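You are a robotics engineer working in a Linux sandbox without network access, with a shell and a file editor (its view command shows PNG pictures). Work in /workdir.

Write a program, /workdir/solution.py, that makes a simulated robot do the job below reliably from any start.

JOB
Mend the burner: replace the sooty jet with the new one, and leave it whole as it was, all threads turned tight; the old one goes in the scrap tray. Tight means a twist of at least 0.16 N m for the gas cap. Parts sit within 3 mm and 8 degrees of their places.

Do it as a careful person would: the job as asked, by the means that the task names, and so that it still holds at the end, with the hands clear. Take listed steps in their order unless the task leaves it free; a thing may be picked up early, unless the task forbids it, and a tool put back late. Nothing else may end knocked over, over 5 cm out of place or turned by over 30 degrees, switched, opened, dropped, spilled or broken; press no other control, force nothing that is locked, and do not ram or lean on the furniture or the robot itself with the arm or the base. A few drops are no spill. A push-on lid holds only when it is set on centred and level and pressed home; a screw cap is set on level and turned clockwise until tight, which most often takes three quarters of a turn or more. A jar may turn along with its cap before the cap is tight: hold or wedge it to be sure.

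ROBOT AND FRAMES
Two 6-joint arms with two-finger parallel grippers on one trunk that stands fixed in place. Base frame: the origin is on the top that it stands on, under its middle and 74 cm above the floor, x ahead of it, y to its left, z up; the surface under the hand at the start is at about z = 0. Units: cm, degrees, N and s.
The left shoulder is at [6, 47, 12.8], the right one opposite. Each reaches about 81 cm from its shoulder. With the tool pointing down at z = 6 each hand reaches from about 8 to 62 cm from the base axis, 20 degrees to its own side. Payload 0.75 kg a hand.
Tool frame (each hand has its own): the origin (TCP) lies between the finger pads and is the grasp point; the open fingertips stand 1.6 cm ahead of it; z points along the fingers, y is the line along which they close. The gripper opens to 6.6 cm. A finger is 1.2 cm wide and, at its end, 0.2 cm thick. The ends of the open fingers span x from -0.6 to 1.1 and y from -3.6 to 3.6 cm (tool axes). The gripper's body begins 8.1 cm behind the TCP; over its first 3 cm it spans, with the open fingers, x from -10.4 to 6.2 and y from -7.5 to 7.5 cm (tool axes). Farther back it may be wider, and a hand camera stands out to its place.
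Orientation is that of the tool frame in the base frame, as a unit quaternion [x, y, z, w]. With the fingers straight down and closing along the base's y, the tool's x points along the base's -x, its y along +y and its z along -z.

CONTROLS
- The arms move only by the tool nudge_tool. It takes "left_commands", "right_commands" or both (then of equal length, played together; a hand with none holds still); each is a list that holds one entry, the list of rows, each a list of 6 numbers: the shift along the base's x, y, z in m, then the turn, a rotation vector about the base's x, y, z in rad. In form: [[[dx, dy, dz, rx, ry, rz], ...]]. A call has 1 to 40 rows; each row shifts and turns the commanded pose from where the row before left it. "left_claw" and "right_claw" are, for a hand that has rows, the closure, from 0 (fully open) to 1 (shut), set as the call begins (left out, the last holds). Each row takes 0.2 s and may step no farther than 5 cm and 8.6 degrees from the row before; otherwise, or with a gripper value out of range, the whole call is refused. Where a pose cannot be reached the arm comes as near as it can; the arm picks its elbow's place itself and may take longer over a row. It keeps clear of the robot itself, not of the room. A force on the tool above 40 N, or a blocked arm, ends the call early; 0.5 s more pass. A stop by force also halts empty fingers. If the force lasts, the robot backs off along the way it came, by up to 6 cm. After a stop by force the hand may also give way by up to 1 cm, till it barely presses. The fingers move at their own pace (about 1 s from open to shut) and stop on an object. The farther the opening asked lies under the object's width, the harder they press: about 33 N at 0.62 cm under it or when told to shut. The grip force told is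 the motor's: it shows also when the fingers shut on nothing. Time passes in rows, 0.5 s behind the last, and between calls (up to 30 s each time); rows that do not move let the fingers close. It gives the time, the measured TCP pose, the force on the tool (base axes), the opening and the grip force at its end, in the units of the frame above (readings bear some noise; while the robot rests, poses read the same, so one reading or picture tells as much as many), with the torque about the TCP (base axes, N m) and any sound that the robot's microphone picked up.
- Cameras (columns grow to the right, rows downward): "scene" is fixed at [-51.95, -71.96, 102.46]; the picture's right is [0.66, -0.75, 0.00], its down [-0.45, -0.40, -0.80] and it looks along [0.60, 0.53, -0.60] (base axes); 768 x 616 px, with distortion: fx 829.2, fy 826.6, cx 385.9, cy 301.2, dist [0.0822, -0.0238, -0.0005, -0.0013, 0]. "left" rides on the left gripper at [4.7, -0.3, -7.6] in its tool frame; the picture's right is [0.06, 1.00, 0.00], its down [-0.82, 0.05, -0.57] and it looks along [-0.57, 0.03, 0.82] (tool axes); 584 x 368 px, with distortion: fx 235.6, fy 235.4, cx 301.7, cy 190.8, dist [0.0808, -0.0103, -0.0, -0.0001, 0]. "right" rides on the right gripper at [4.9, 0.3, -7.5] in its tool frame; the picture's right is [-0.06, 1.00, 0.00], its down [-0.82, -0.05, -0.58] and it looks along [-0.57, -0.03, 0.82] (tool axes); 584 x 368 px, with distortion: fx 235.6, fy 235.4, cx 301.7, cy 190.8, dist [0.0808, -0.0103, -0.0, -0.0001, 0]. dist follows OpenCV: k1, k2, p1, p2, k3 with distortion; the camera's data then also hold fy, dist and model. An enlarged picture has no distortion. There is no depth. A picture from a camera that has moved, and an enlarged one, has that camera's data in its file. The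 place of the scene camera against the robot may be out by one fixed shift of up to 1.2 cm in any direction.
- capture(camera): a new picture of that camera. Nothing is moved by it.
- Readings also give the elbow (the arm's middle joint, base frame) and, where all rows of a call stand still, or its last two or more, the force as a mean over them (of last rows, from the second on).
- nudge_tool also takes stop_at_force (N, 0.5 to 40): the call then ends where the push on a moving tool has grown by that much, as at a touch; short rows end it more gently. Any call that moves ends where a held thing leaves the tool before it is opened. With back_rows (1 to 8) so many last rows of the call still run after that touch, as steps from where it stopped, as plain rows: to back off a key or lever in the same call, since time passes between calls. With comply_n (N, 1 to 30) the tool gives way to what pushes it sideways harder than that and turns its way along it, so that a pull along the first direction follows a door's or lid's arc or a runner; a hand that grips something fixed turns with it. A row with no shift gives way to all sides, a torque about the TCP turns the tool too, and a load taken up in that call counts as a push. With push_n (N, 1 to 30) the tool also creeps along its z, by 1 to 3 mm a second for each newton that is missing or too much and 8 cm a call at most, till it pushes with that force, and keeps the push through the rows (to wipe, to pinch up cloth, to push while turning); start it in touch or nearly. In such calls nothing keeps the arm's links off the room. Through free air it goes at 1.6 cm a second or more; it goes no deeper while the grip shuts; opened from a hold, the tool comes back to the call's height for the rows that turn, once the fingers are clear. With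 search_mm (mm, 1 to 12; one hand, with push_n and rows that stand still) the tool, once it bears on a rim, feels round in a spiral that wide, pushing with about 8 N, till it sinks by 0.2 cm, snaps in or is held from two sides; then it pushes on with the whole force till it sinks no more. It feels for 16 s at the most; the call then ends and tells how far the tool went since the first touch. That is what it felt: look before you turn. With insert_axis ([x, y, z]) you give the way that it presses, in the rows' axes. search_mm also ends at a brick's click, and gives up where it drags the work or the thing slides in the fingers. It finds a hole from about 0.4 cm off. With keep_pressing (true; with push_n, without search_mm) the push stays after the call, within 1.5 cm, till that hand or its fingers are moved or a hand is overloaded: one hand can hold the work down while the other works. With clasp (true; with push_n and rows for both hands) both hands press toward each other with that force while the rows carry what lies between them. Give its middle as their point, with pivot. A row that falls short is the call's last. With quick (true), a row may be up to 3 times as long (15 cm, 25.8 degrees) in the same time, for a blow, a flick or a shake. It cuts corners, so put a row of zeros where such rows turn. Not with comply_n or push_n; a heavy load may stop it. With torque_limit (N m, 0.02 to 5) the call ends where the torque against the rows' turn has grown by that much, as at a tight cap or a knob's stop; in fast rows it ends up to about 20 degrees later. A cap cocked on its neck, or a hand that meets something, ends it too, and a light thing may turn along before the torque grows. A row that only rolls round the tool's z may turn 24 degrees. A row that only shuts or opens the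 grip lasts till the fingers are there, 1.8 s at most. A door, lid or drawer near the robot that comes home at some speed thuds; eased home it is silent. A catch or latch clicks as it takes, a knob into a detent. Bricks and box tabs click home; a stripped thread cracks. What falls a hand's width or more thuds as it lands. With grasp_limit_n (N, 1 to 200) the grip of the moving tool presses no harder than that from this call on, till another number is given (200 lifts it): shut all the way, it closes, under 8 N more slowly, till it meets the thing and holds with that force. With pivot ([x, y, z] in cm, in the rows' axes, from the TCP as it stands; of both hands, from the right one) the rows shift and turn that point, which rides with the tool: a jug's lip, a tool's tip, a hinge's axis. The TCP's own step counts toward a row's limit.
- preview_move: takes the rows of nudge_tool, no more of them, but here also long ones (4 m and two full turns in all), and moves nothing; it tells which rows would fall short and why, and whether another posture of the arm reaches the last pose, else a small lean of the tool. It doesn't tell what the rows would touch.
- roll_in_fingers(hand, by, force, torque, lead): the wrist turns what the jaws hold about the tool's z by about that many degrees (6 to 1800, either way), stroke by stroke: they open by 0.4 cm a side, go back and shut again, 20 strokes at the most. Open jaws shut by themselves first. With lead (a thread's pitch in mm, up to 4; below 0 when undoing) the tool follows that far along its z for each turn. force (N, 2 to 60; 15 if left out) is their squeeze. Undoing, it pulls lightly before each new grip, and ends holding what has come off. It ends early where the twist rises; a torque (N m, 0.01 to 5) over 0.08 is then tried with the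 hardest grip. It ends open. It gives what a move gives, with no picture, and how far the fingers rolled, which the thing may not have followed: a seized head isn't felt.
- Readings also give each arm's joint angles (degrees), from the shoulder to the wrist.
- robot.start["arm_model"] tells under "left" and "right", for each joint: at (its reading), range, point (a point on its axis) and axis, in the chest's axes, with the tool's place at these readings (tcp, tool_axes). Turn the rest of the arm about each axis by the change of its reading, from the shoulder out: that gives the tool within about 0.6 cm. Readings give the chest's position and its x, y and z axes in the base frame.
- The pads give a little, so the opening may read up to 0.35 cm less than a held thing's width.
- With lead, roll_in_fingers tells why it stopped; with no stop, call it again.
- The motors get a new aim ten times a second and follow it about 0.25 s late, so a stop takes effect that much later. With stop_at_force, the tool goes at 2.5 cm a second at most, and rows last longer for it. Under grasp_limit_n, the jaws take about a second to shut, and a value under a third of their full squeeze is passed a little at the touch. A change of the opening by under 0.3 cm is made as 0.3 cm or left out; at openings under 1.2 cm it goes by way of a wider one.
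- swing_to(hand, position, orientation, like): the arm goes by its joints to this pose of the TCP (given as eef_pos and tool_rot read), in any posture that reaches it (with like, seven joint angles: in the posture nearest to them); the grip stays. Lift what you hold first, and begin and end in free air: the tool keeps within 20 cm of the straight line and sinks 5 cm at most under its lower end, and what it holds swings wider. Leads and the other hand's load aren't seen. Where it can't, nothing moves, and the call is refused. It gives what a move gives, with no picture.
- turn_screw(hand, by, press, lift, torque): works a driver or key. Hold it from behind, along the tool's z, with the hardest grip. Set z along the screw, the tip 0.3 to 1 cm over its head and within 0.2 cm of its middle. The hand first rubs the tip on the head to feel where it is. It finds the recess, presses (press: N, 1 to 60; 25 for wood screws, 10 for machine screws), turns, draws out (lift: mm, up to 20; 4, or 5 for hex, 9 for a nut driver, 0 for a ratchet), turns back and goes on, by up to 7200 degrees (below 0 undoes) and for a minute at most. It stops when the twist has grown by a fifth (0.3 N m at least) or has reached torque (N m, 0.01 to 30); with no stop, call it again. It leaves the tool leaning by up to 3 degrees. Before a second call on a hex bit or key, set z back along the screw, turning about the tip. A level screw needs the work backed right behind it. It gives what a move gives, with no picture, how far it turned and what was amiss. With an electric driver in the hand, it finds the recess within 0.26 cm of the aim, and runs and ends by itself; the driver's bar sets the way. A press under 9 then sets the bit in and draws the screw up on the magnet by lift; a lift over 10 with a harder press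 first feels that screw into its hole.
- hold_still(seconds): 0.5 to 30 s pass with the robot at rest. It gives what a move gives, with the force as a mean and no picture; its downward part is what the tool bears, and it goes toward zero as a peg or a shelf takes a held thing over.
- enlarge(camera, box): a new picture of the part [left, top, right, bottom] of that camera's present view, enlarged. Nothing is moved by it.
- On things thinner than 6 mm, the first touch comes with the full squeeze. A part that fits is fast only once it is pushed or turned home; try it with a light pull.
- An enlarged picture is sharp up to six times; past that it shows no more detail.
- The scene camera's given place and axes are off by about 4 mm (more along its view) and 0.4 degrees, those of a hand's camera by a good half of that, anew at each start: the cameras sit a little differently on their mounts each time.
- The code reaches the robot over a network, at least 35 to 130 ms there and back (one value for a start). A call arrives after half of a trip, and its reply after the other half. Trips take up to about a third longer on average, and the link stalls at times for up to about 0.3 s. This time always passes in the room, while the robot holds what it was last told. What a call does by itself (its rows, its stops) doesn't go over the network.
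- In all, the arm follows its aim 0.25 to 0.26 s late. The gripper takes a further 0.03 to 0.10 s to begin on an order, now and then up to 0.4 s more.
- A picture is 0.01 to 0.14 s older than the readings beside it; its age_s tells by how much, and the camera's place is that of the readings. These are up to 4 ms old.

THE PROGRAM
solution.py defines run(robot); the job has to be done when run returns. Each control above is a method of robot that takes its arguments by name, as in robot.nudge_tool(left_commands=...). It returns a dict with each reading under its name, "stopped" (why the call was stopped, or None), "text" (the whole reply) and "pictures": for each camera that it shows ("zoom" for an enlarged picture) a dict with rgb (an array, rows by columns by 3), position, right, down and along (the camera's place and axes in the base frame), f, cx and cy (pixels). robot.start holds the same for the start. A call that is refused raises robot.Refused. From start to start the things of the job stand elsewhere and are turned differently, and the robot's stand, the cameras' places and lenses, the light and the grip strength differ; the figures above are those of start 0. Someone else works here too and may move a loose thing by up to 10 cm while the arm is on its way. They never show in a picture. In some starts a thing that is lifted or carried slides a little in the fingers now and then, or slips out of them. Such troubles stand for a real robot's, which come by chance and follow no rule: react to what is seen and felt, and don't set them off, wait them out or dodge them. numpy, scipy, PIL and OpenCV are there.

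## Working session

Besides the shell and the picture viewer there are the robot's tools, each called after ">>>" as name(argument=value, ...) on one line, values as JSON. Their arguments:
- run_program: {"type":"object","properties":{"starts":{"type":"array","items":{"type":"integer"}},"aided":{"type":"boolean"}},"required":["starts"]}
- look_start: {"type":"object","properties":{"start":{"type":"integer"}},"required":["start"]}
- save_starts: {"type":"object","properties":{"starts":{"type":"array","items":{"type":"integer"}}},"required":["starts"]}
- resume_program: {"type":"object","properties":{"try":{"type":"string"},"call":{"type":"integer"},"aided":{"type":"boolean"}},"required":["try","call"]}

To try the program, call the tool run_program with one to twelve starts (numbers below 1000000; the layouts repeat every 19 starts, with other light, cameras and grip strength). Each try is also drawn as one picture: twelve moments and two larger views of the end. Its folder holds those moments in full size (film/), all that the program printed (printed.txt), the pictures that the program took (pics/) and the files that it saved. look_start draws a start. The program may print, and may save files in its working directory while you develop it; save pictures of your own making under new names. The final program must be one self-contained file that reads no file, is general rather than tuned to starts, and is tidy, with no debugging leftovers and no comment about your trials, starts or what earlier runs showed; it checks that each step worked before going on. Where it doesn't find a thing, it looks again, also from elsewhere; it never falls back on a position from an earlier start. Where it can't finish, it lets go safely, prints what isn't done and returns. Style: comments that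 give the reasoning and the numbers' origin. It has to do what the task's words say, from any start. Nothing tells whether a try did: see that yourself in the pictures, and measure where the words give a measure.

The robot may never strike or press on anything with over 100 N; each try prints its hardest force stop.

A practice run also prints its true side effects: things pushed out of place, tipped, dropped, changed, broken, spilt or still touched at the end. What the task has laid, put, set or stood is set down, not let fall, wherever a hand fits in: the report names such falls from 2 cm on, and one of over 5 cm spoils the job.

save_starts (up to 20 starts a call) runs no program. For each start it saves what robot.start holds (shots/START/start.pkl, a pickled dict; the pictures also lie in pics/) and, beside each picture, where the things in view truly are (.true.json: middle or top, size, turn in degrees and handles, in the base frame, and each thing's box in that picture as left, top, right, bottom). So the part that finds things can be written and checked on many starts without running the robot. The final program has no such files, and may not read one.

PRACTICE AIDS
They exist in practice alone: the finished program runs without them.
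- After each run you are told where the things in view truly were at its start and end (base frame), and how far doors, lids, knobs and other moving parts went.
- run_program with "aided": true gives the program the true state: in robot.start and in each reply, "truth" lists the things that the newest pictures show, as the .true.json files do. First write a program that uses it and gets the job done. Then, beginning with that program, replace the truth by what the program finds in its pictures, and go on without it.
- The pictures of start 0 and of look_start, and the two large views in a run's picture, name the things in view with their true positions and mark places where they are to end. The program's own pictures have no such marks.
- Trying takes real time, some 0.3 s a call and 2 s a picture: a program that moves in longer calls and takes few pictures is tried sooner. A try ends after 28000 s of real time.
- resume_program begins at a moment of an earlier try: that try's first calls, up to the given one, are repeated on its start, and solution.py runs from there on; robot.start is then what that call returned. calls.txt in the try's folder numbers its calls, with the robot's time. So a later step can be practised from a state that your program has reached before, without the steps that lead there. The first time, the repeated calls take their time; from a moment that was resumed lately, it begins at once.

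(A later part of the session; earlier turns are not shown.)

```bash
cd /workdir; cat src/50_see.py src/60_plan.py
```

```text
# ------------------------------------------------------------------------------------------------
# The bench: what is where, and how to find out.
# ------------------------------------------------------------------------------------------------
SEEN = 0.62     # a fit counts if this share of the outline is found; true ones reach 0.7 to 1
DOWN = np.diag([-1.0, 1, -1])       # the tool's axes with the fingers straight down


class Thing:
    def __init__(self, name, pieces, material, height, radius, blob):
        """Its middle is at that height and it fits in that radius round it. From above it shows as
        a patch of the material, blob cm wide."""
        self.name, self.pieces, self.material = name, pieces, material
        self.pivot, self.radius, self.blob = height * Z, radius, blob
        self.pose = None

    @property
    def middle(self):
        return apply(self.pose, self.pivot)

    def guesses(self, spot, sure):
        """Poses (with their spreads) in which it may stand at a spot of the bench, in groups to be
        tried one after another. sure is how well the camera's pose is known, in cm."""
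        return [[(pose((*spot, 0), turn(Z, yaw)), (3, 3, sure), (2 * sure, 2 * sure, 10)) for yaw in yaws]
                for yaws in ([0], range(15, 360, 15))]


class Part(Thing):
    def __init__(self, name, pieces, material, length, width, grip, shoulder, rest, lean=0.0):
        """It is gripped across that width at the height grip, with the fingers clear of the height
        shoulder. Lying, its middle rests that high and its axis rises by lean degrees."""
        super().__init__(name, pieces, material, length / 2, length / 2 + 0.7, (length + width) / 2)
        self.length, self.width, self.grip, self.shoulder = length, width, grip, shoulder
        self.rest, self.lean = rest, lean
        self.hexagonal = any(isinstance(piece, Hull) for piece in pieces)
        self.place = None       # the Place that it was last seen at

    def lying(self, spot, towards, floor=0.0):
        """Its pose lying at a spot with its top end towards a heading; its y axis points up."""
        axes = turn(Z, towards) @ turn(Y, 90 - self.lean) @ turn(Z, 90)
        return pose(np.r_[spot, floor + self.rest] - axes @ self.pivot, axes)

    def guesses(self, spot, sure):
        lying = [(self.lying(spot, towards), (1, 0.15 + sure, 1), (5, 20, 10)) for towards in range(0, 360, 20)]
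        standing = [(pose((*spot, z), turn(X, over)), (1, 1, 0.1 + sure), (2, 2, 30))
                    for z, over in ((0, 0), (self.length, 180))]
        return [lying + standing]

    def spins(self, T):
        """The pose T at the spins that look different."""
        return spun([T], (0, 20, 40) if self.hexagonal else (0,))[0]


class Bench:
    # What stands fixed round the work: the trunk, the arms' feet, and the walls behind and beside.
    FIXED = [Cone("iron", 0, 45, 5.5), box("iron", 62, 70, -90, 90, 0, 90), box("iron", -50, 70, -90, -72, 0, 90)] + [
        Cone("iron", 0, top, r, at=(6, y)) for y in (47, -47) for top, r in ((2.5, 11), (12, 7.5))]
    # Spots that cover the bench between them, to be looked at when the scene camera gives no hint.
    SURVEY = ((22, -34), (24, -14), (38, -18), (10, -14), (38, -42), (25, 4), (24, 28), (38, 14), (10, 16), (38, 40))

    def __init__(self, robot):
        self.robot = robot
        self.arms = [Arm(robot, side) for side in ("left", "right")]
        self.burner = Thing("burner", BURNER, "red", 8.0, 10.0, 9.0)
        self.rack = Thing("rack", RACK, "wood", RACK_TOP, 8.5, 6.0)
        self.tray = Thing("scrap tray", TRAY, "red", 1.5, 8.5, 10.0)
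        self.leaflet = Thing("leaflet", LEAFLET, "paper", 13.0, 25.0, 30.0)
        self.cap = Part("gas cap", CAP, "brass", 6.07, 3.24, 2.7, 1.5, 1.62)
        self.filter = Part("gas filter", FILTER, "copper", FILTER_LENGTH, 1.57, 1.45, SPIGOT, 0.785)
        self.old_jet = Part("sooty jet", OLD_JET, "soot", JET_LENGTH, 1.6, 4.35, JET_HEAD, 0.62, 8.6)
        self.new_jet = Part("new jet", NEW_JET, "brass", JET_LENGTH, 1.6, 4.35, JET_HEAD, 0.62, 8.6)
        self.things = [self.burner, self.rack, self.tray, self.leaflet,
                       self.cap, self.filter, self.old_jet, self.new_jet]
        self.sure = 1.5         # cm by which a hand camera's pose may be off
        self.active = None

    def scene(self, *without):
        return [(thing.pieces, thing.pose) for thing in self.things if thing.pose is not None and thing not in without]

    def obstacles(self, *without):
        """The scene, with stand-ins for the tall things and the rack as long as they are not found."""
        unknown = [piece for thing, piece in ((self.leaflet, box("iron", 38, 70, -45, 35, 0, 27)),
                                              (self.cap, box("iron", 5, 50, -45, 45, 0, 6.5)),
                                              (self.burner, box("iron", 15, 38, -25, 15, 0, 19)),
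                                              (self.rack, box("iron", 12, 45, -60, 50, 0, 4.5))) if thing.pose is None]
        return self.scene(*without) + [(self.FIXED + unknown, np.eye(4))]

    def others(self, arm, *without):
        """What may hide a thing from this arm's camera, or lie behind it."""
        return self.scene(*without) + ([(fingers(arm.opening), arm.tool)] if arm else [])

    def park(self, arm):
        arm.travel(arm.chain.solve(pose((30, arm.chain.shoulder[1], 32), DOWN)), self.obstacles(arm.load))

    def travel(self, arm, q):
        """One arm works at a time, and the other waits outside its reach."""
        if self.active not in (None, arm):
            self.park(self.active)
        self.active = arm
        arm.chain.set_errors(arm.errors)        # an anchor holds for one place only
        arm.travel(q, self.obstacles(arm.load))

    def views(self, arm, point, distance, elevations):
        """Postures in which the camera has a free view of a point, clear above the fingertips."""
        tools = []
        for elevation in elevations:
            for azimuth in range(0, 360, 20):
                for spin in (0, 90, 180, 270):
                    sight = turn(Z, azimuth) @ turn(Y, 90 + elevation)
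                    axes = sight @ turn(Z, spin) @ turn(Y, 20)
                    eye = point - distance * sight[:, 2]
                    tools.append(pose(eye - axes @ arm.mount[:3, 3], axes))
        q = arm.chain.solve(np.array(tools))
        q = q[arm.chain.slack(q) > 8]
        q = q[gaps(*arm.chain.balls(q, arm.balls()), self.obstacles(arm.load)).min(-1) > 3]
        eyes = (arm.chain.forward(q) @ arm.mount)[:, :3, 3] if len(q) else np.zeros((0, 3))
        hidden = cast(self.scene(arm.load), point, eyes - point)[0]
        return q[(hidden > 1) | (hidden < 1e-6)]

    def face(self, point, distance, arms=None):
        """Points a camera at a point from above, with little travel, and gives its arm; None if no
        arm can. The nearer arm is asked first, with some favour for the one at work."""
        arms = arms or sorted(self.arms, key=lambda arm: abs(point[1] - arm.chain.shoulder[1]) - 20 * (arm is self.active))
        for elevations in ((65, 80), (35, 50)):
            for arm in arms:
                q = self.views(arm, np.asarray(point, float), distance, elevations)
                if len(q):
                    self.travel(arm, q[np.argmin(np.linalg.norm(q - arm.q, axis=1) + np.abs(q[:, 3]) / 2)])
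                    return arm
        return None

    def look(self, arm, picture, thing, guesses, reach, level=False, tries=2, least=SEEN, shown=0.0):
        """Fits a thing in a picture and notes its pose, if it is seen with that share of it in view."""
        others = self.others(arm, thing)
        found = best_fit([picture], thing.pieces, thing.pivot, guesses, others, reach, level, tries)
        if found.support < least or (shown and in_view(picture, thing.pieces, found.pose, others) < shown):
            return False
        thing.pose = found.pose
        return True

    def patches(self, arm, picture, thing):
        """The spots of the bench at which a picture shows a patch like this thing, the best first."""
        cell = 0.4
        grid = np.stack(np.meshgrid(np.arange(-4, 60, cell), np.arange(-62, 62, cell), indexing="ij"), -1)
        points = np.dstack([grid, np.full(grid.shape[:2], min(thing.pivot[2], 0.8))])
        like = sample(picture, likeness(picture, thing.material)[0], points)
        # Leave out what known things explain; the burner's flat foot and the tray may have parts on them.
        known = self.others(arm, thing, self.tray) + [(self.FIXED, np.eye(4))]
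        some = like > 0.05
        like[some] *= cast(known, picture.eye, points[some] - picture.eye)[0] > 1
        inner, outer = (cv2.GaussianBlur(like, (0, 0), k * thing.blob / cell) for k in (0.25, 0.75))
        score = inner - 1.3 * outer
        peaks = (score >= cv2.dilate(score, np.ones((11, 11)))) & (score > 0.06)
        return grid[peaks][np.argsort(-score[peaks])]

    def spot(self, arm, thing, around):
        """Looks for a thing within 20 cm of a spot, from where the arm is."""
        reach = thing.blob / 2
        spots = self.patches(arm, arm.picture(), thing)
        for spot in spots[np.linalg.norm(spots - around, axis=1) < 20][:3]:
            groups = thing.guesses(spot, self.sure)
            zoom = arm.picture(apply(groups[0][0][0], thing.pivot), thing.radius + reach)
            if any(self.look(arm, zoom, thing, guesses, reach, True, tries=4, shown=0.6) for guesses in groups):
                return True
        return False

    def scene_picture(self):
        return Picture(self.robot.capture(camera="scene")["pictures"]["scene"])

    def seek(self, thing):
        """Finds a thing on the bench: where it last was, where the scene camera shows something
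        like it, or anywhere."""
        last = [] if thing.pose is None else [thing.middle[:2]]
        thing.pose = None
        for distance in (32, 40, 24):
            for spot in (*last, *self.patches(None, self.scene_picture(), thing)[:3], *self.SURVEY):
                arm = self.face((*spot, 0), distance + thing.radius)
                if arm and self.spot(arm, thing, spot):
                    return
        raise Failed(f"the {thing.name} is not to be found")

    def find_leaflet(self, pictures):
        """Tries many poses for the leaflet: its face must look like paper, and what borders it not."""
        def on_face(y, up):
            y, up = np.meshgrid(y, up)
            return np.stack([-9.65 * (1 - np.maximum(up, 0)) + 26.5 * np.minimum(up, 0), y,
                             26.5 * np.maximum(up, 0)], -1).reshape(-1, 3)

        across, rising = np.linspace(-19.5, 19.5, 10), np.linspace(0.05, 0.93, 5)
        inside, outside = on_face(across, rising), np.vstack([on_face(across, [-0.06, 1.07]), on_face([-23, 23], rising)])
        maps = [np.subtract(paper, table + wood) for paper, table, wood in
                (likeness(p, "paper", "table", "wood") for p in pictures)]
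        rng, best = np.random.default_rng(0), np.array([55.0, 0, 0])
        for spread in (1, 0.25, 0.08):
            tries = best + spread * rng.uniform(-1, 1, (2500, 3)) * (18, 40, 35)
            axes, origins = euler("Z", tries[:, 2:]).swapaxes(1, 2), tries[:, None] * (1, 1, 0)
            score = sum(sign * sample(p, image, points @ axes + origins).mean(1)
                        for p, image in zip(pictures, maps) for sign, points in ((1, inside), (-1, outside)))
            best = tries[np.argmax(score)]
        if score.max() > 0.6:
            self.leaflet.pose = pose((*best[:2], 0), turn(Z, best[2]))

    def sight_burner(self, arm):
        """Adds a view of the whole burner to the arm's sightings, and calibrates anew."""
        whole, pivot = BURNER + [piece.raised(CAP_SEATED) for piece in CAP], 9 * Z
        reach = 2.5 / (1 + len(arm.sightings))
        picture = arm.picture(apply(self.burner.pose, pivot), 10.5 + reach)
        found = best_fit([picture], whole, pivot, [(self.burner.pose, 1.5, 3)],
                         self.others(arm, self.burner, self.cap), reach)
        if found.support > 0.72:
            arm.sightings.append((arm.q, inv(arm.tool) @ found.pose))
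            calibrate(self.arms, self.burner)
            self.cap.pose = shifted(self.burner.pose, CAP_SEATED * Z)

    def learn(self, arm):
        """Looks at the bolted burner with the wrist bent in different ways, to learn the arm's errors."""
        tried = [np.zeros(6)]
        for elevations in ((60, 70), (45, 60), (25, 35), (45, 60), (25, 45), (35, 70), (50, 60)):
            if len(arm.sightings) == 4:
                return
            q = self.views(arm, self.burner.middle, 27, elevations)
            if len(q):
                novelty = np.min([np.linalg.norm((q - p)[:, 3:], axis=1) for p in tried], axis=0)
                tried.append(q[np.argmax(np.minimum(novelty, 110) - 0.4 * np.linalg.norm(q - arm.q, axis=1))])
                self.travel(arm, tried[-1])
                self.sight_burner(arm)
        if len(arm.sightings) < 2:
            raise Failed(f"the {arm.side} camera does not make out the burner")

    def anchor(self, arm, picture, thing):
        """Fits a bolted thing, and shifts the arm's model by what is still amiss in this posture."""
        pivot = Z * (NECK_TOP if thing is self.burner else RACK_TOP)
        found = best_fit([picture], thing.pieces, pivot, [(thing.pose, 0.12, 0.2)], self.others(arm, thing), 0.4)
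        if found.support > SEEN:
            D = thing.pose @ inv(found.pose)
            arm.chain.foot, picture.camera = D @ arm.chain.foot, D @ picture.camera
            if arm.load:
                arm.load.pose = arm.tool @ arm.hold

    def survey(self):
        """Finds everything, and learns each arm's errors, before anything is touched."""
        for arm in self.arms:
            self.park(arm)
        overviews = [self.scene_picture()]
        self.seek(self.burner)
        self.cap.pose = shifted(self.burner.pose, CAP_SEATED * Z)
        for arm in sorted(self.arms, key=lambda arm: arm is not self.active):
            side = np.sign(arm.chain.shoulder[1])
            # The fingertips show best against the bare bench.
            spots = (self.burner.middle + (0, side * y, -8) for y in (18, 10, 26))
            if not any(self.face(spot, 40, [arm]) and arm.find_fingers() for spot in spots):
                raise Failed(f"the {arm.side} camera does not make out its fingers")
            self.learn(arm)
            self.travel(arm, arm.chain.solve(pose((26, 20 * side, 34), DOWN)))
            overviews.append(arm.picture())
        self.find_leaflet(overviews)
        self.sure = 0.15
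        for thing in sorted((self.tray, self.rack, self.new_jet), key=lambda thing: thing is self.tray):
            self.seek(thing)


# ------------------------------------------------------------------------------------------------
# Choosing grasps. The fingers always close across a part's axis. The slant of a grasp is the angle
# from the tool's z to the part's lower end, positive towards the tool's x.
# ------------------------------------------------------------------------------------------------
SLANTS = (0, -15, 15, -30, 30, -45, 45, -60, -70, -80, -90, -105, -120, -135, 80, 105, 130)
ALL_ROUND = range(0, 360, 15)
# How far the fingertips reach past the grasp point, how much wider than the part they open, and the
# cost. The later ones are for a part that lies against something.
GRIPS = ((0.7, 1.8, 0.0), (0.5, 1.4, 0.7), (0.45, 0.8, 2.0), (0.25, 0.65, 4.0))
STAND_OFF = 4.5


class Place:
    """Where a part may be put: a table of poses (a row for each spot, a column for each spin) in
    the frame of a host thing or of the bench. depth is how far the part is then in or over its host."""

    def __init__(self, host, table, depth=0.0, costs=0.0):
        self.host, self.table, self.depth = host, table, depth
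        self.costs = np.zeros(len(table)) + costs

    @property
    def poses(self):
        return self.host.pose @ self.table if self.host else self.table

    def nearest(self, point):
        poses = self.poses[:, 0]
        return poses[np.argmin(np.linalg.norm(poses[:, :3, 3] - point, axis=1))]


def hold_for(part, slant, bite):
    """The part's pose in the tool's frame, with the fingertips' corners 2.5 mm clear of its shoulder."""
    axes, pad = turn(Y, slant + 180), np.array([0.15, 0, 1.6 - bite])
    overhang = max((pad - corner) @ axes[:, 2] for corner in ((-0.6, 0, 1.6), (1.0, 0, 1.6)))
    return pose(pad - max(part.grip, part.shoulder + 0.25 + overhang) * axes[:, 2], axes)


def backed(T, cm):
    return shifted(T, -cm * T[..., :3, 2])


class Planner(Bench):
    def rate(self, arm, part, poses, hold, opening, depth):
        """The cost of taking or leaving a part at each of some poses with a hold; inf where it can't be."""
        tools = poses @ inv(hold)
        lean = np.degrees(np.arccos(np.clip(-tools[..., 2, 2], -1, 1)))
        lying = np.abs(poses[..., 2, 2]) < 0.7
        # A standing part is best seen, with its hole, when the camera is on the hand's upper side.
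        cost = np.where(lying, (lean / 25) ** 2, (lean / 70) ** 2 + (2 * np.minimum(tools[..., 2, 0], 0)) ** 2)
        ok = lean < np.where(lying, 60, 100)
        if ok.any():
            T = tools[ok]
            q = arm.chain.solve(np.stack([T, backed(T, 2), backed(T, STAND_OFF), shifted(T, (depth + 3) * Z)], 1))
            slack = arm.chain.slack(q).min(1)
            cost[ok] += np.maximum(25 - slack, 0) / 10 + np.abs(q[:, 0, 3:]) @ (0.004, 0.002, 0.003)
            reached = (slack > 6) & (np.ptp(q, axis=1).max(1) < 45)
            ok[ok], q = reached, q[reached]
        if ok.any():
            hand = np.vstack([hand_balls(opening), hand_balls(part.width)[:5], hand_balls(part.width)[13:18]])
            centres, radii = arm.chain.balls(q, hand)
            gap = gaps(centres, radii, self.obstacles(part)).min(1)
            cost[ok] += 4 * np.maximum(1 - gap / np.minimum(0.2 + 0.6 * radii, 2), 0).max(1) ** 2
            ok[ok] = gap.min(1) > -0.12
        return np.where(ok, cost, np.inf)

    def rate_place(self, part, place, slants):
        """The least costs of a place by arm, slant and spot."""
        bite, spread, _ = GRIPS[0]
        return place.costs + np.array([[
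            self.rate(arm, part, place.poses, hold_for(part, slant, bite), part.width + spread, place.depth).min(1)
            for slant in slants] for arm in self.arms])

    def free_spots(self, part):
        """Spots of the bare bench, and their costs: the more room and the less way, the better."""
        grid = np.array([(x, y, 3.0) for x in range(10, 47, 6) for y in range(-42, 43, 6)])
        room = np.min([piece.gap(apply(inv(T), grid)) for pieces, T in self.obstacles(part) for piece in pieces], 0)
        costs = (np.maximum(14 - room, 0) / 4) ** 2 + np.linalg.norm(grid - part.middle, axis=1) / 30
        return grid[room > 6, :2], costs[room > 6]

    def standing_room(self, part):
        spots, costs = self.free_spots(part)
        return Place(None, spun([pose((*spot, 0)) for spot in spots], range(0, 360, 60)), costs=costs)

    def lying_room(self, part, spots=None, host=None, floor=0.0):
        """A part is laid down 3 mm above its rest, which keeps the fingertips off the floor."""
        spots, costs = self.free_spots(part) if spots is None else (spots, np.zeros(len(spots)))
        towards = range(0, 360, 45)
        poses = [part.lying(spot, degrees, floor + 0.3) for spot in spots for degrees in towards]
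        return Place(host, spun(poses, (90, -90)), costs=np.repeat(costs, len(towards)))

    def choose_grasp(self, part, place):
        """The arm, its tool's pose and its opening for taking a part, and where to put the part: in
        the place if one grasp serves for both, else at a spot from which a second grasp does."""
        depth = part.place.depth if part.place else 0.0
        standing = abs(part.pose[2, 2]) > 0.7
        poses = spun([part.pose if standing else respun(part.pose, Z)], ALL_ROUND)[0]
        on_corners = np.sin(np.radians(3 * np.array(ALL_ROUND))) ** 2 * (part.hexagonal and standing)
        takes = np.array([[[
            self.rate(arm, part, poses, hold_for(part, slant, bite), part.width + spread, depth) + cost + on_corners
            for bite, spread, cost in GRIPS] for slant in SLANTS] for arm in self.arms])
        takes += 0.3 * np.array([arm is not self.active for arm in self.arms])[:, None, None, None]
        take, leave = takes.min((2, 3)), self.rate_place(part, place, SLANTS).min(2)
        total = take + leave
        if total.min() > 16:
            room = self.lying_room(part)
            between_them = self.rate_place(part, room, SLANTS)
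            detour = take[..., None] + between_them + (between_them + leave[..., None]).min((0, 1))
            if detour.min() + 2 < total.min():
                best = np.unravel_index(np.argmin(detour), detour.shape)[2]
                total, place = detour[..., best], Place(None, room.table[[best]])
        if np.isinf(total.min()):
            raise Failed(f"no grasp takes the {part.name} from where it is to where it should go")
        a, s = np.unravel_index(np.argmin(total), total.shape)
        g, k = np.unravel_index(np.argmin(takes[a, s]), takes.shape[2:])
        bite, spread, _ = GRIPS[g]
        return self.arms[a], poses[k] @ inv(hold_for(part, SLANTS[s], bite)), part.width + spread, place

    def choose_setting(self, arm, place):
        """The tool's pose that puts the held part in a place, near the present one; None if none does."""
        part, hold = arm.load, respun(arm.hold, Y)
        cost = self.rate(arm, part, place.poses, hold, part.width + 1.2, place.depth) + place.costs[:, None]
        tools = place.poses @ inv(hold)
        cost += np.minimum(np.linalg.norm(arm.chain.solve(tools) - arm.q, axis=-1) / 20, 1)
        return None if np.isinf(cost.min()) else tools[np.unravel_index(np.argmin(cost), cost.shape)]
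```

```bash
cd /workdir; cat src/70_job.py src/80_cap.py; cat my/dbg.py my/e4.py my/build.sh
```

```text
# ------------------------------------------------------------------------------------------------
# Handling the parts.
# ------------------------------------------------------------------------------------------------
def upright(host, height, depth, spots=((0, 0),)):
    return Place(host, spun([pose((*spot, height)) for spot in spots], ALL_ROUND), depth)


def followed(T, before, after, part):
    """The tool's pose T, moved as a part's axis has moved; the part's spin is left out."""
    old, new = apply(before, part.grip * Z), apply(after, part.grip * Z)
    return shifted(turned(T, rotvec(swing(before[:3, 2], after[:3, 2])), old), new - old)


def alike(T, other, cm, degrees):
    d = difference(T, other)
    return np.linalg.norm(d[:3]) < cm and np.linalg.norm(d[3:]) < degrees


class Handler(Planner):
    def sight_host(self, arm, place, point):
        """Fits what holds a place, round a point of it. False if that had to be sought anew."""
        host = place.host if place else None
        if host is self.tray:
            picture = arm.picture(host.middle, host.radius + 2)
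            if not self.look(arm, picture, host, [(host.pose, (1, 1, 0.15), (0.3, 0.3, 8))], 2.0, True):
                self.seek(host)
                return False
        elif isinstance(host, Part):
            self.locate(arm, host)
        elif host:
            self.anchor(arm, arm.picture(point, 7.0), host)
        return True

    def locate(self, arm, part):
        """Fits a part close to where it should be, from where the arm is."""
        place, T = part.place, part.pose
        if place and place.depth:
            self.sight_host(arm, place, part.middle)
            guesses, reach = [(T, 0.15, (1, 1, 20)) for T in part.spins(T)], 0.7
        elif abs(T[2, 2]) > 0.7:
            guesses, reach = [(T, (1, 1, 0.15), (1, 1, 20))], 1.5
        else:
            guesses, reach = [(turned(respun(T, Z), np.radians(yaw) * Z, part.middle), (1, 0.2, 1), (4, 10, 10))
                              for yaw in (0, -15, 15)], 1.5
        picture = arm.picture(part.middle, part.radius + reach)
        return self.look(arm, picture, part, guesses, reach, reach > 1, tries=3)

    def sight_load(self, arm):
        """Fits the part in the fingers, where it may have slid or swung."""
        part = arm.load
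        picture = arm.picture(part.middle, part.radius + 1.0)
        tool, spread = arm.tool, ((0.08, 0.08, 0.25), (2, 2, 20))
        same = [(T, *spread) for T in part.spins(part.pose)]
        moved = [(turned(backed(T, slid), np.radians(swung) * tool[:3, 1], apply(tool, Z)), 0.2, (5, 5, 20))
                 for T, *_ in same for slid in (0, 0.5) for swung in (0, -12, 12, -25, 25)]
        for guesses, reach, least in ((same, 0.3, 0.85), (moved, 0.8, 0.8), (same, 0.3, SEEN)):
            if self.look(arm, picture, part, guesses, reach, tries=3, least=least):
                arm.hold = inv(tool) @ part.pose
                break

    def sits(self, part, place):
        """Whether a part, as last seen, is in a place."""
        if place.host is self.tray:
            return (np.abs(apply(inv(self.tray.pose), part.middle)) < (4.6, 6.1, 2.0)).all()
        if not place.depth:
            return True
        seat = place.nearest(part.pose[:3, 3])
        return np.linalg.norm(part.middle - apply(seat, part.pivot)) < 0.3 and angle(part.pose[:3, 2], seat[:3, 2]) < 6

    def find_again(self, part, *places):
        """Finds a part that is not where it was thought to be: in one of these places, or on the bench."""
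        last = part.pose
        for place in places:
            if place and place.depth:
                part.place, part.pose = place, place.nearest(last[:3, 3])
                if np.linalg.norm(part.pose[:2, 3] - last[:2, 3]) < 3:
                    arm = self.face(part.middle + part.length * Z, 16)
                    if arm and self.locate(arm, part):
                        return
        part.place, part.pose = None, last
        self.seek(part)

    def pick(self, part, goal):
        """Takes a part. Gives the arm that holds it and the place to put it, or None after a miss."""
        for allowed in (0.3, 0.5, 0.8, 1.2):
            arm, T, opening, place = self.choose_grasp(part, goal)
            self.travel(arm, arm.chain.solve(backed(T, STAND_OFF)))
            arm.jaws(opening)
            before = part.pose
            if not self.locate(arm, part):
                self.find_again(part, part.place)
                continue
            planned, T = T, followed(T, before, part.pose, part)
            if alike(T, planned, allowed, 15 * allowed):
                break
        else:
            return None
        if not (arm.home_in(T, -4 * T[:3, 2], 0.12, tries=3) and arm.shut_on(part)):
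            arm.jaws(opening)
            arm.glide(backed(T, STAND_OFF))
            return None
        # The fingers have pushed the part's axis into their middle plane.
        hold = inv(arm.tool) @ part.pose
        flat = pose(apply(hold, part.grip * Z) * (1, 0, 1), swing(hold[:3, 2], hold[:3, 2] * (1, 0, 1)) @ hold[:3, :3])
        arm.load, arm.hold = part, flat @ pose(-part.grip * Z)
        T, height = arm.chain.forward(arm.meant), arm.tool[2, 3]
        arm.glide(shifted(T, 0.9 * Z), cm=0.4)
        if part is self.cap and arm.tool[2, 3] < height + 0.35:
            arm.glide(T)
            self.let_go(arm)
            raise Stuck
        arm.glide(shifted(T, ((part.place.depth if part.place else 0) + 3) * Z))
        return arm, place

    def let_go(self, arm):
        arm.jaws(arm.load.width + GRIPS[0][1])
        arm.glide(backed(arm.chain.forward(arm.meant), STAND_OFF), cm=1.2)

    def insert(self, arm, T, depth):
        """Lowers the held part into or over its host till the tool is at T. False if it stays on the rim."""
        def home():
            return arm.tool[2, 3] < T[2, 3] + 0.25

        arm.home_in(shifted(T, (depth + 0.35) * Z), 1.5 * Z, 0.08, arm.hold[:3, 3])
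        arm.glide(shifted(T, -0.05 * Z), cm=0.5)
        if not home():
            arm.feel_in()
        return home()

    def put(self, arm, place):
        """Puts the held part in a place, or else lays it on the bench. True if it is then seen in the place."""
        part, goal = arm.load, place
        for attempt in range(8):
            T = self.choose_setting(arm, place) if attempt < 6 else None
            if T is None:
                place = self.lying_room(part)
                T = self.choose_setting(arm, place)
                if T is None:
                    raise Failed(f"there is no room to put the {part.name} down")
            self.travel(arm, arm.chain.solve(shifted(T, (place.depth + 2.5) * Z)))
            if not self.sight_host(arm, place, (T @ arm.hold)[:3, 3] + place.depth * Z):
                continue
            self.sight_load(arm)
            planned, T = T, self.choose_setting(arm, place)
            if T is None or not alike(T, planned, 1.2, 10):
                continue
            if not place.depth:
                arm.home_in(shifted(T, 0.8 * Z), 1.5 * Z, 0.3)
                arm.glide(T, cm=0.5)
                break
            if self.insert(arm, T, place.depth):
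                break
            arm.glide(shifted(T, (place.depth + 3) * Z))
        else:
            raise Failed(f"the {part.name} could not be put down")
        self.let_go(arm)
        part.place = place
        if place.depth:
            part.pose = respun(place.nearest(part.pose[:3, 3]), part.pose[:3, 1])
        elif abs(part.pose[2, 2]) < 0.7:
            part.pose = shifted(part.pose, -0.3 * Z)
        if not self.locate(arm, part):
            self.find_again(part, place)
        return place is goal and self.sits(part, goal)

    def bring(self, part, goal):
        """Brings a part to a place, whatever slips or is moved on the way."""
        for _ in range(8):
            try:
                held = self.pick(part, goal)
                if held and self.put(*held) and held[1] is goal:
                    return
            except Lost:
                self.find_again(part, part.place, goal)
                if (goal.depth or goal.host is self.tray) and self.sits(part, goal):
                    return
        raise Failed(f"the {part.name} could not be brought to its place")


# ------------------------------------------------------------------------------------------------
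# The job.
# ------------------------------------------------------------------------------------------------
class Job(Handler):
    STROKE = 160        # the last joint turns this far to either side; its stops are at 175

    def __init__(self, robot):
        super().__init__(robot)
        self.neck = upright(self.burner, NECK_TOP - JET_HEAD, JET_HEAD)
        filter_top = NECK_TOP - JET_HEAD + JET_LENGTH - SPIGOT + FILTER_LENGTH
        self.thread = upright(self.burner, CAP_LOOSE, filter_top - CAP_LOOSE)
        self.old_head, self.new_head = (upright(jet, JET_LENGTH - SPIGOT, SPIGOT) for jet in (self.old_jet, self.new_jet))
        self.shelf = upright(self.rack, RACK_TOP - SPIGOT, SPIGOT, ((0, 5.02), (0, -5.02)))

    def over_cap(self, roll):
        """Sets an open hand round the cap's knurl, upright and centred, so that its last joint alone turns it."""
        cap = self.cap
        arm = min(self.arms, key=lambda arm: np.linalg.norm(arm.chain.shoulder - cap.middle))

        def grasp():
            axis = (self.burner.pose[:2, 3] + cap.pose[:2, 3]) / 2
            q = arm.chain.solve(pose((*axis, cap.pose[2, 3] + cap.grip + 0.9), DOWN))
            return arm.chain.forward(np.r_[q[:5], roll])

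        self.travel(arm, arm.chain.solve(backed(grasp(), STAND_OFF)))
        arm.jaws(arm.OPEN)
        if not self.locate(arm, cap):
            raise Failed("the gas cap is not seen on the burner")
        arm.home_in(grasp(), 3 * Z, 0.08)
        return arm

    def unscrew(self, strokes):
        arm = None
        for _ in range(strokes):
            if arm:
                arm.roll(2 * self.STROKE)
            else:
                arm = self.over_cap(self.STROKE)
            if not arm.shut_on(self.cap):
                raise Failed("the fingers do not shut on the gas cap")
            rise = PITCH * self.STROKE / 180
            turned_well = arm.roll(-2 * self.STROKE, -rise)
            self.cap.pose[2, 3] = min(self.cap.pose[2, 3] + rise, CAP_LOOSE)
            arm.jaws(self.cap.width + 2)
            if not turned_well:
                arm.glide(backed(arm.tool, STAND_OFF))
                arm = None
        if arm:
            arm.glide(backed(arm.chain.forward(arm.meant), STAND_OFF), cm=1.2)

    def take_cap_off(self):
        self.cap.place = self.thread
        for part, place in ((self.old_jet, self.neck), (self.filter, self.old_head)):
            part.place, part.pose = place, place.poses[0, 0]
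        # The thread is four turns long, which is four and a half strokes.
        for strokes in (5, 2, 2, 3):
            self.unscrew(strokes)
            try:
                return self.bring(self.cap, self.standing_room(self.cap))
            except Stuck:
                continue
        raise Failed("the gas cap does not come off")




# ---- development only ----
import pickle, time, traceback, os
np.set_printoptions(precision=2,suppress=True,linewidth=200)
LOG=open('log.txt','w'); NOW=[0.]; NFIT=[0]; NCALL=[0]; BENCH=[None]
def say(*a):
    print(f'{NOW[0]:6.1f} #{NCALL[0]}',*a,file=LOG,flush=True)
def overlay(p,scene,text=''):
    im=(255*(p.rgb[:,:,::-1]/255.)**.75).astype(np.uint8).copy()
    pieces,T=scene[0]; o=Outline(p,pieces,T,scene[1:])
    if len(o.points):
        px,n=o.place(T); m,_,w=o.match(T,3)
        for a,b,c in zip(px,m,w):
            ok=c>.3 and np.linalg.norm(a-b)<1.5
            cv2.circle(im,tuple((a*16).astype(int)),14,(0,255,255) if ok else (255,0,255),-1,cv2.LINE_AA,4)
    cv2.putText(im,text,(5,16),0,.55,(255,255,255),1)
    return im
_best_fit=best_fit
def best_fit(pictures,pieces,pivot,guesses,others,reach,*a,**k):
    t=time.process_time(); f=_best_fit(pictures,pieces,pivot,guesses,others,reach,*a,**k); NFIT[0]+=1
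    name=next((n for n in ('BURNER','CAP','FILTER','OLD_JET','NEW_JET','RACK','TRAY') if globals()[n] is pieces),'fingers' if len(pieces)==4 else 'whole')
    G=guesses[0][0]; d=apply(f.pose,pivot)-apply(G,pivot)
    say(f'  fit{NFIT[0]} {name} sup {f.support:.2f} at',apply(f.pose,pivot),'moved',d,'rot',np.degrees(rotvec(f.pose@inv(G))).round(1),'z',f.pose[:3,2],f'{time.process_time()-t:.1f}s')
    for i,p in enumerate(pictures): cv2.imwrite(f'fit{NFIT[0]:03d}{"abc"[i]}_{name}.jpg',overlay(p,[(pieces,f.pose)]+list(others),f'{NFIT[0]} {name} {f.support:.2f}'),[1,88])
    pickle.dump(dict(pics=[{k:v for k,v in p.__dict__.items() if k not in('smooth','tint','rgb')}|dict(jpg=cv2.imencode('.png',p.rgb)[1]) for p in pictures],name=name,pivot=pivot,guesses=guesses,others=[(next((n for n in ('BURNER','CAP','FILTER','OLD_JET','NEW_JET','RACK','TRAY','LEAFLET') if globals()[n] is q),None) or float(q[0].corners[0,1]*2+.02),T) for q,T in others],reach=reach,a=a,k=k,pose=f.pose,support=f.support),open(f'fit{NFIT[0]:03d}.pkl','wb')) if KEEP else None
    return f
KEEP=False
class Spy:
    def __init__(s,robot): s._r=robot; s.start=robot.start; s.Refused=robot.Refused; s.truth={}
    def __getattr__(s,n):
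        f=getattr(s._r,n)
        def g(**k):
            r=f(**k); NOW[0]=r.get('time_s',NOW[0]); NCALL[0]+=1; s.last=r
            for t in r.get('truth',[]) or []:
                if 'centre' in t: s.truth[t['name']]=t
            if n not in('capture','enlarge'):
                h='left' if 'left_commands' in k else 'right' if 'right_commands' in k else (BENCH[0].active.side if BENCH[0] and BENCH[0].active else 'right')
                o={a:round(b,2) if isinstance(b,float) else b for a,b in k.items() if 'commands' not in a and b!=200}; snd=[l for l in r['text'].split('\n') if 'sound' in l or 'heard' in l or 'felt' in l]; snd=[r['text']] if 'search_mm' in k or n=='roll_in_fingers' else snd
                say('   ',n[:5],h[0],len(k.get(h+'_commands',[[]])[0]),o or '','F',np.array(r[h+'_contact_force']).round(0),'Tz',r[h+'_ft_torque'][2],'op',r[h+'_opening'],'STOP '+r['stopped'] if r['stopped'] else '',*snd)
            return r
        return g
def trace(cls,*names):
    for n in names:
        def w(f,n):
            def g(self,*a,**k):
                say('>',n,*[getattr(x,'name',None) or getattr(x,'side','') for x in a if hasattr(x,'name') or hasattr(x,'side')])
                if isinstance(self,Bench): BENCH[0]=self
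                return f(self,*a,**k)
            return g
        setattr(cls,n,w(getattr(cls,n),n))
_home=Arm.home_in
def home_in(self,T,back,tol,point=np.zeros(3),tries=5):
    play=self.play; out=[]
    def p(*a,**k):
        r=play(*a,**k); out.append(apply(self.tool,point)-apply(T,point)); return r
    self.play=p
    try: return _home(self,T,back,tol,point,tries)
    finally: del self.play; say('  home_in',tol,*out,'rot',difference(self.tool,T)[3:].round(1))
Arm.home_in=home_in
trace(Bench,'seek','learn','park'); trace(Handler,'pick','put','insert','find_again'); trace(Job,'unscrew','over_cap')
_glide=Arm.glide
def glide(self,T,*a,**k):
    r=_glide(self,T,*a,**k); say('  glide miss',difference(self.tool,T)); return r
Arm.glide=glide
_travel=Arm.travel
def travel(self,q,scene):
    _travel(self,q,scene); say('  travel miss',difference(self.tool,self.chain.forward(q)))
Arm.travel=travel
_cg=Planner.choose_grasp
def cg(self,part,place):
    arm,T,op,to=r=_cg(self,part,place); h=inv(T)@part.pose
    say(f'  grasp {arm.side} slant {np.degrees(np.arctan2(-h[0,2],-h[2,2])):.0f} spread {op-part.width:.2f} lean {angle(T[:3,2],-Z):.0f} side {np.degrees(np.arcsin(T[2,1])):.0f}',arm.chain.solve(T).round(),'' if to is place else 'STAGE'); return r
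Planner.choose_grasp=cg
def snap(job,tag):
    L=lambda a:None if a is None else np.asarray(a).tolist()
    pl={id(v):k for k,v in job.__dict__.items() if isinstance(v,Place)}
    st=dict(call=NCALL[0],active=job.active and job.active.side,things={t.name:(L(t.pose),pl.get(id(getattr(t,'place',None)))) for t in job.things},
      arms=[{k:L(getattr(a,k)) for k in('errors','mount','told_mount','q','aim','meant','doubt','way','hold','opening')}|dict(load=a.load and a.load.name) for a in job.arms])
    open(f'snap_{tag}.txt','w').write(repr(st)); say('SNAP',tag)
def restore(robot,st,start):
    keep=robot.start; robot.start=start; job=Job(robot); job.sure=.15; BENCH[0]=job; NCALL[0]=st['call']
    for t in job.things:
        T,p=st['things'][t.name]; t.pose=None if T is None else np.array(T); t.place=p and getattr(job,p)
    for a,d in zip(job.arms,st['arms']):
        for k,v in d.items(): setattr(a,k,np.array(v) if isinstance(v,list) else v)
        a.load=next((t for t in job.things if t.name==d['load']),None); a.chain.set_errors(a.errors)
        if a.side==st['active']: job.active=a
    return job

def run(robot):
    robot=Spy(robot); j=Job(robot); BENCH[0]=j
    try:
        j.survey(); snap(j,'survey')
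        for t in j.things:
            if t.pose is not None: say(t.name,t.middle,round(heading(t.pose[:,0]),1),round(heading(t.pose[:,2]),1))
        j.take_cap_off(); snap(j,'capoff')
        j.bring(j.filter,j.shelf); snap(j,'filterout')
        j.bring(j.old_jet,j.lying_room(j.old_jet,[(0,0)],j.tray,TRAY_FLOOR)); snap(j,'oldout')
        j.bring(j.new_jet,j.neck); snap(j,'newin')
        j.bring(j.filter,j.new_head); snap(j,'filterin')
        j.bring(j.cap,j.thread); snap(j,'capon')
    except Exception: print(traceback.format_exc()); say(traceback.format_exc())
#!/bin/bash
# usage: build.sh [extra files appended]  (no args: the final program)
cd /workdir
if [ $# -eq 0 ]; then cat src/[0-9]*.py > solution.py; else cat src/[0-8]*.py "$@" > solution.py; fi
python3 -m py_compile solution.py && wc -l solution.py
```

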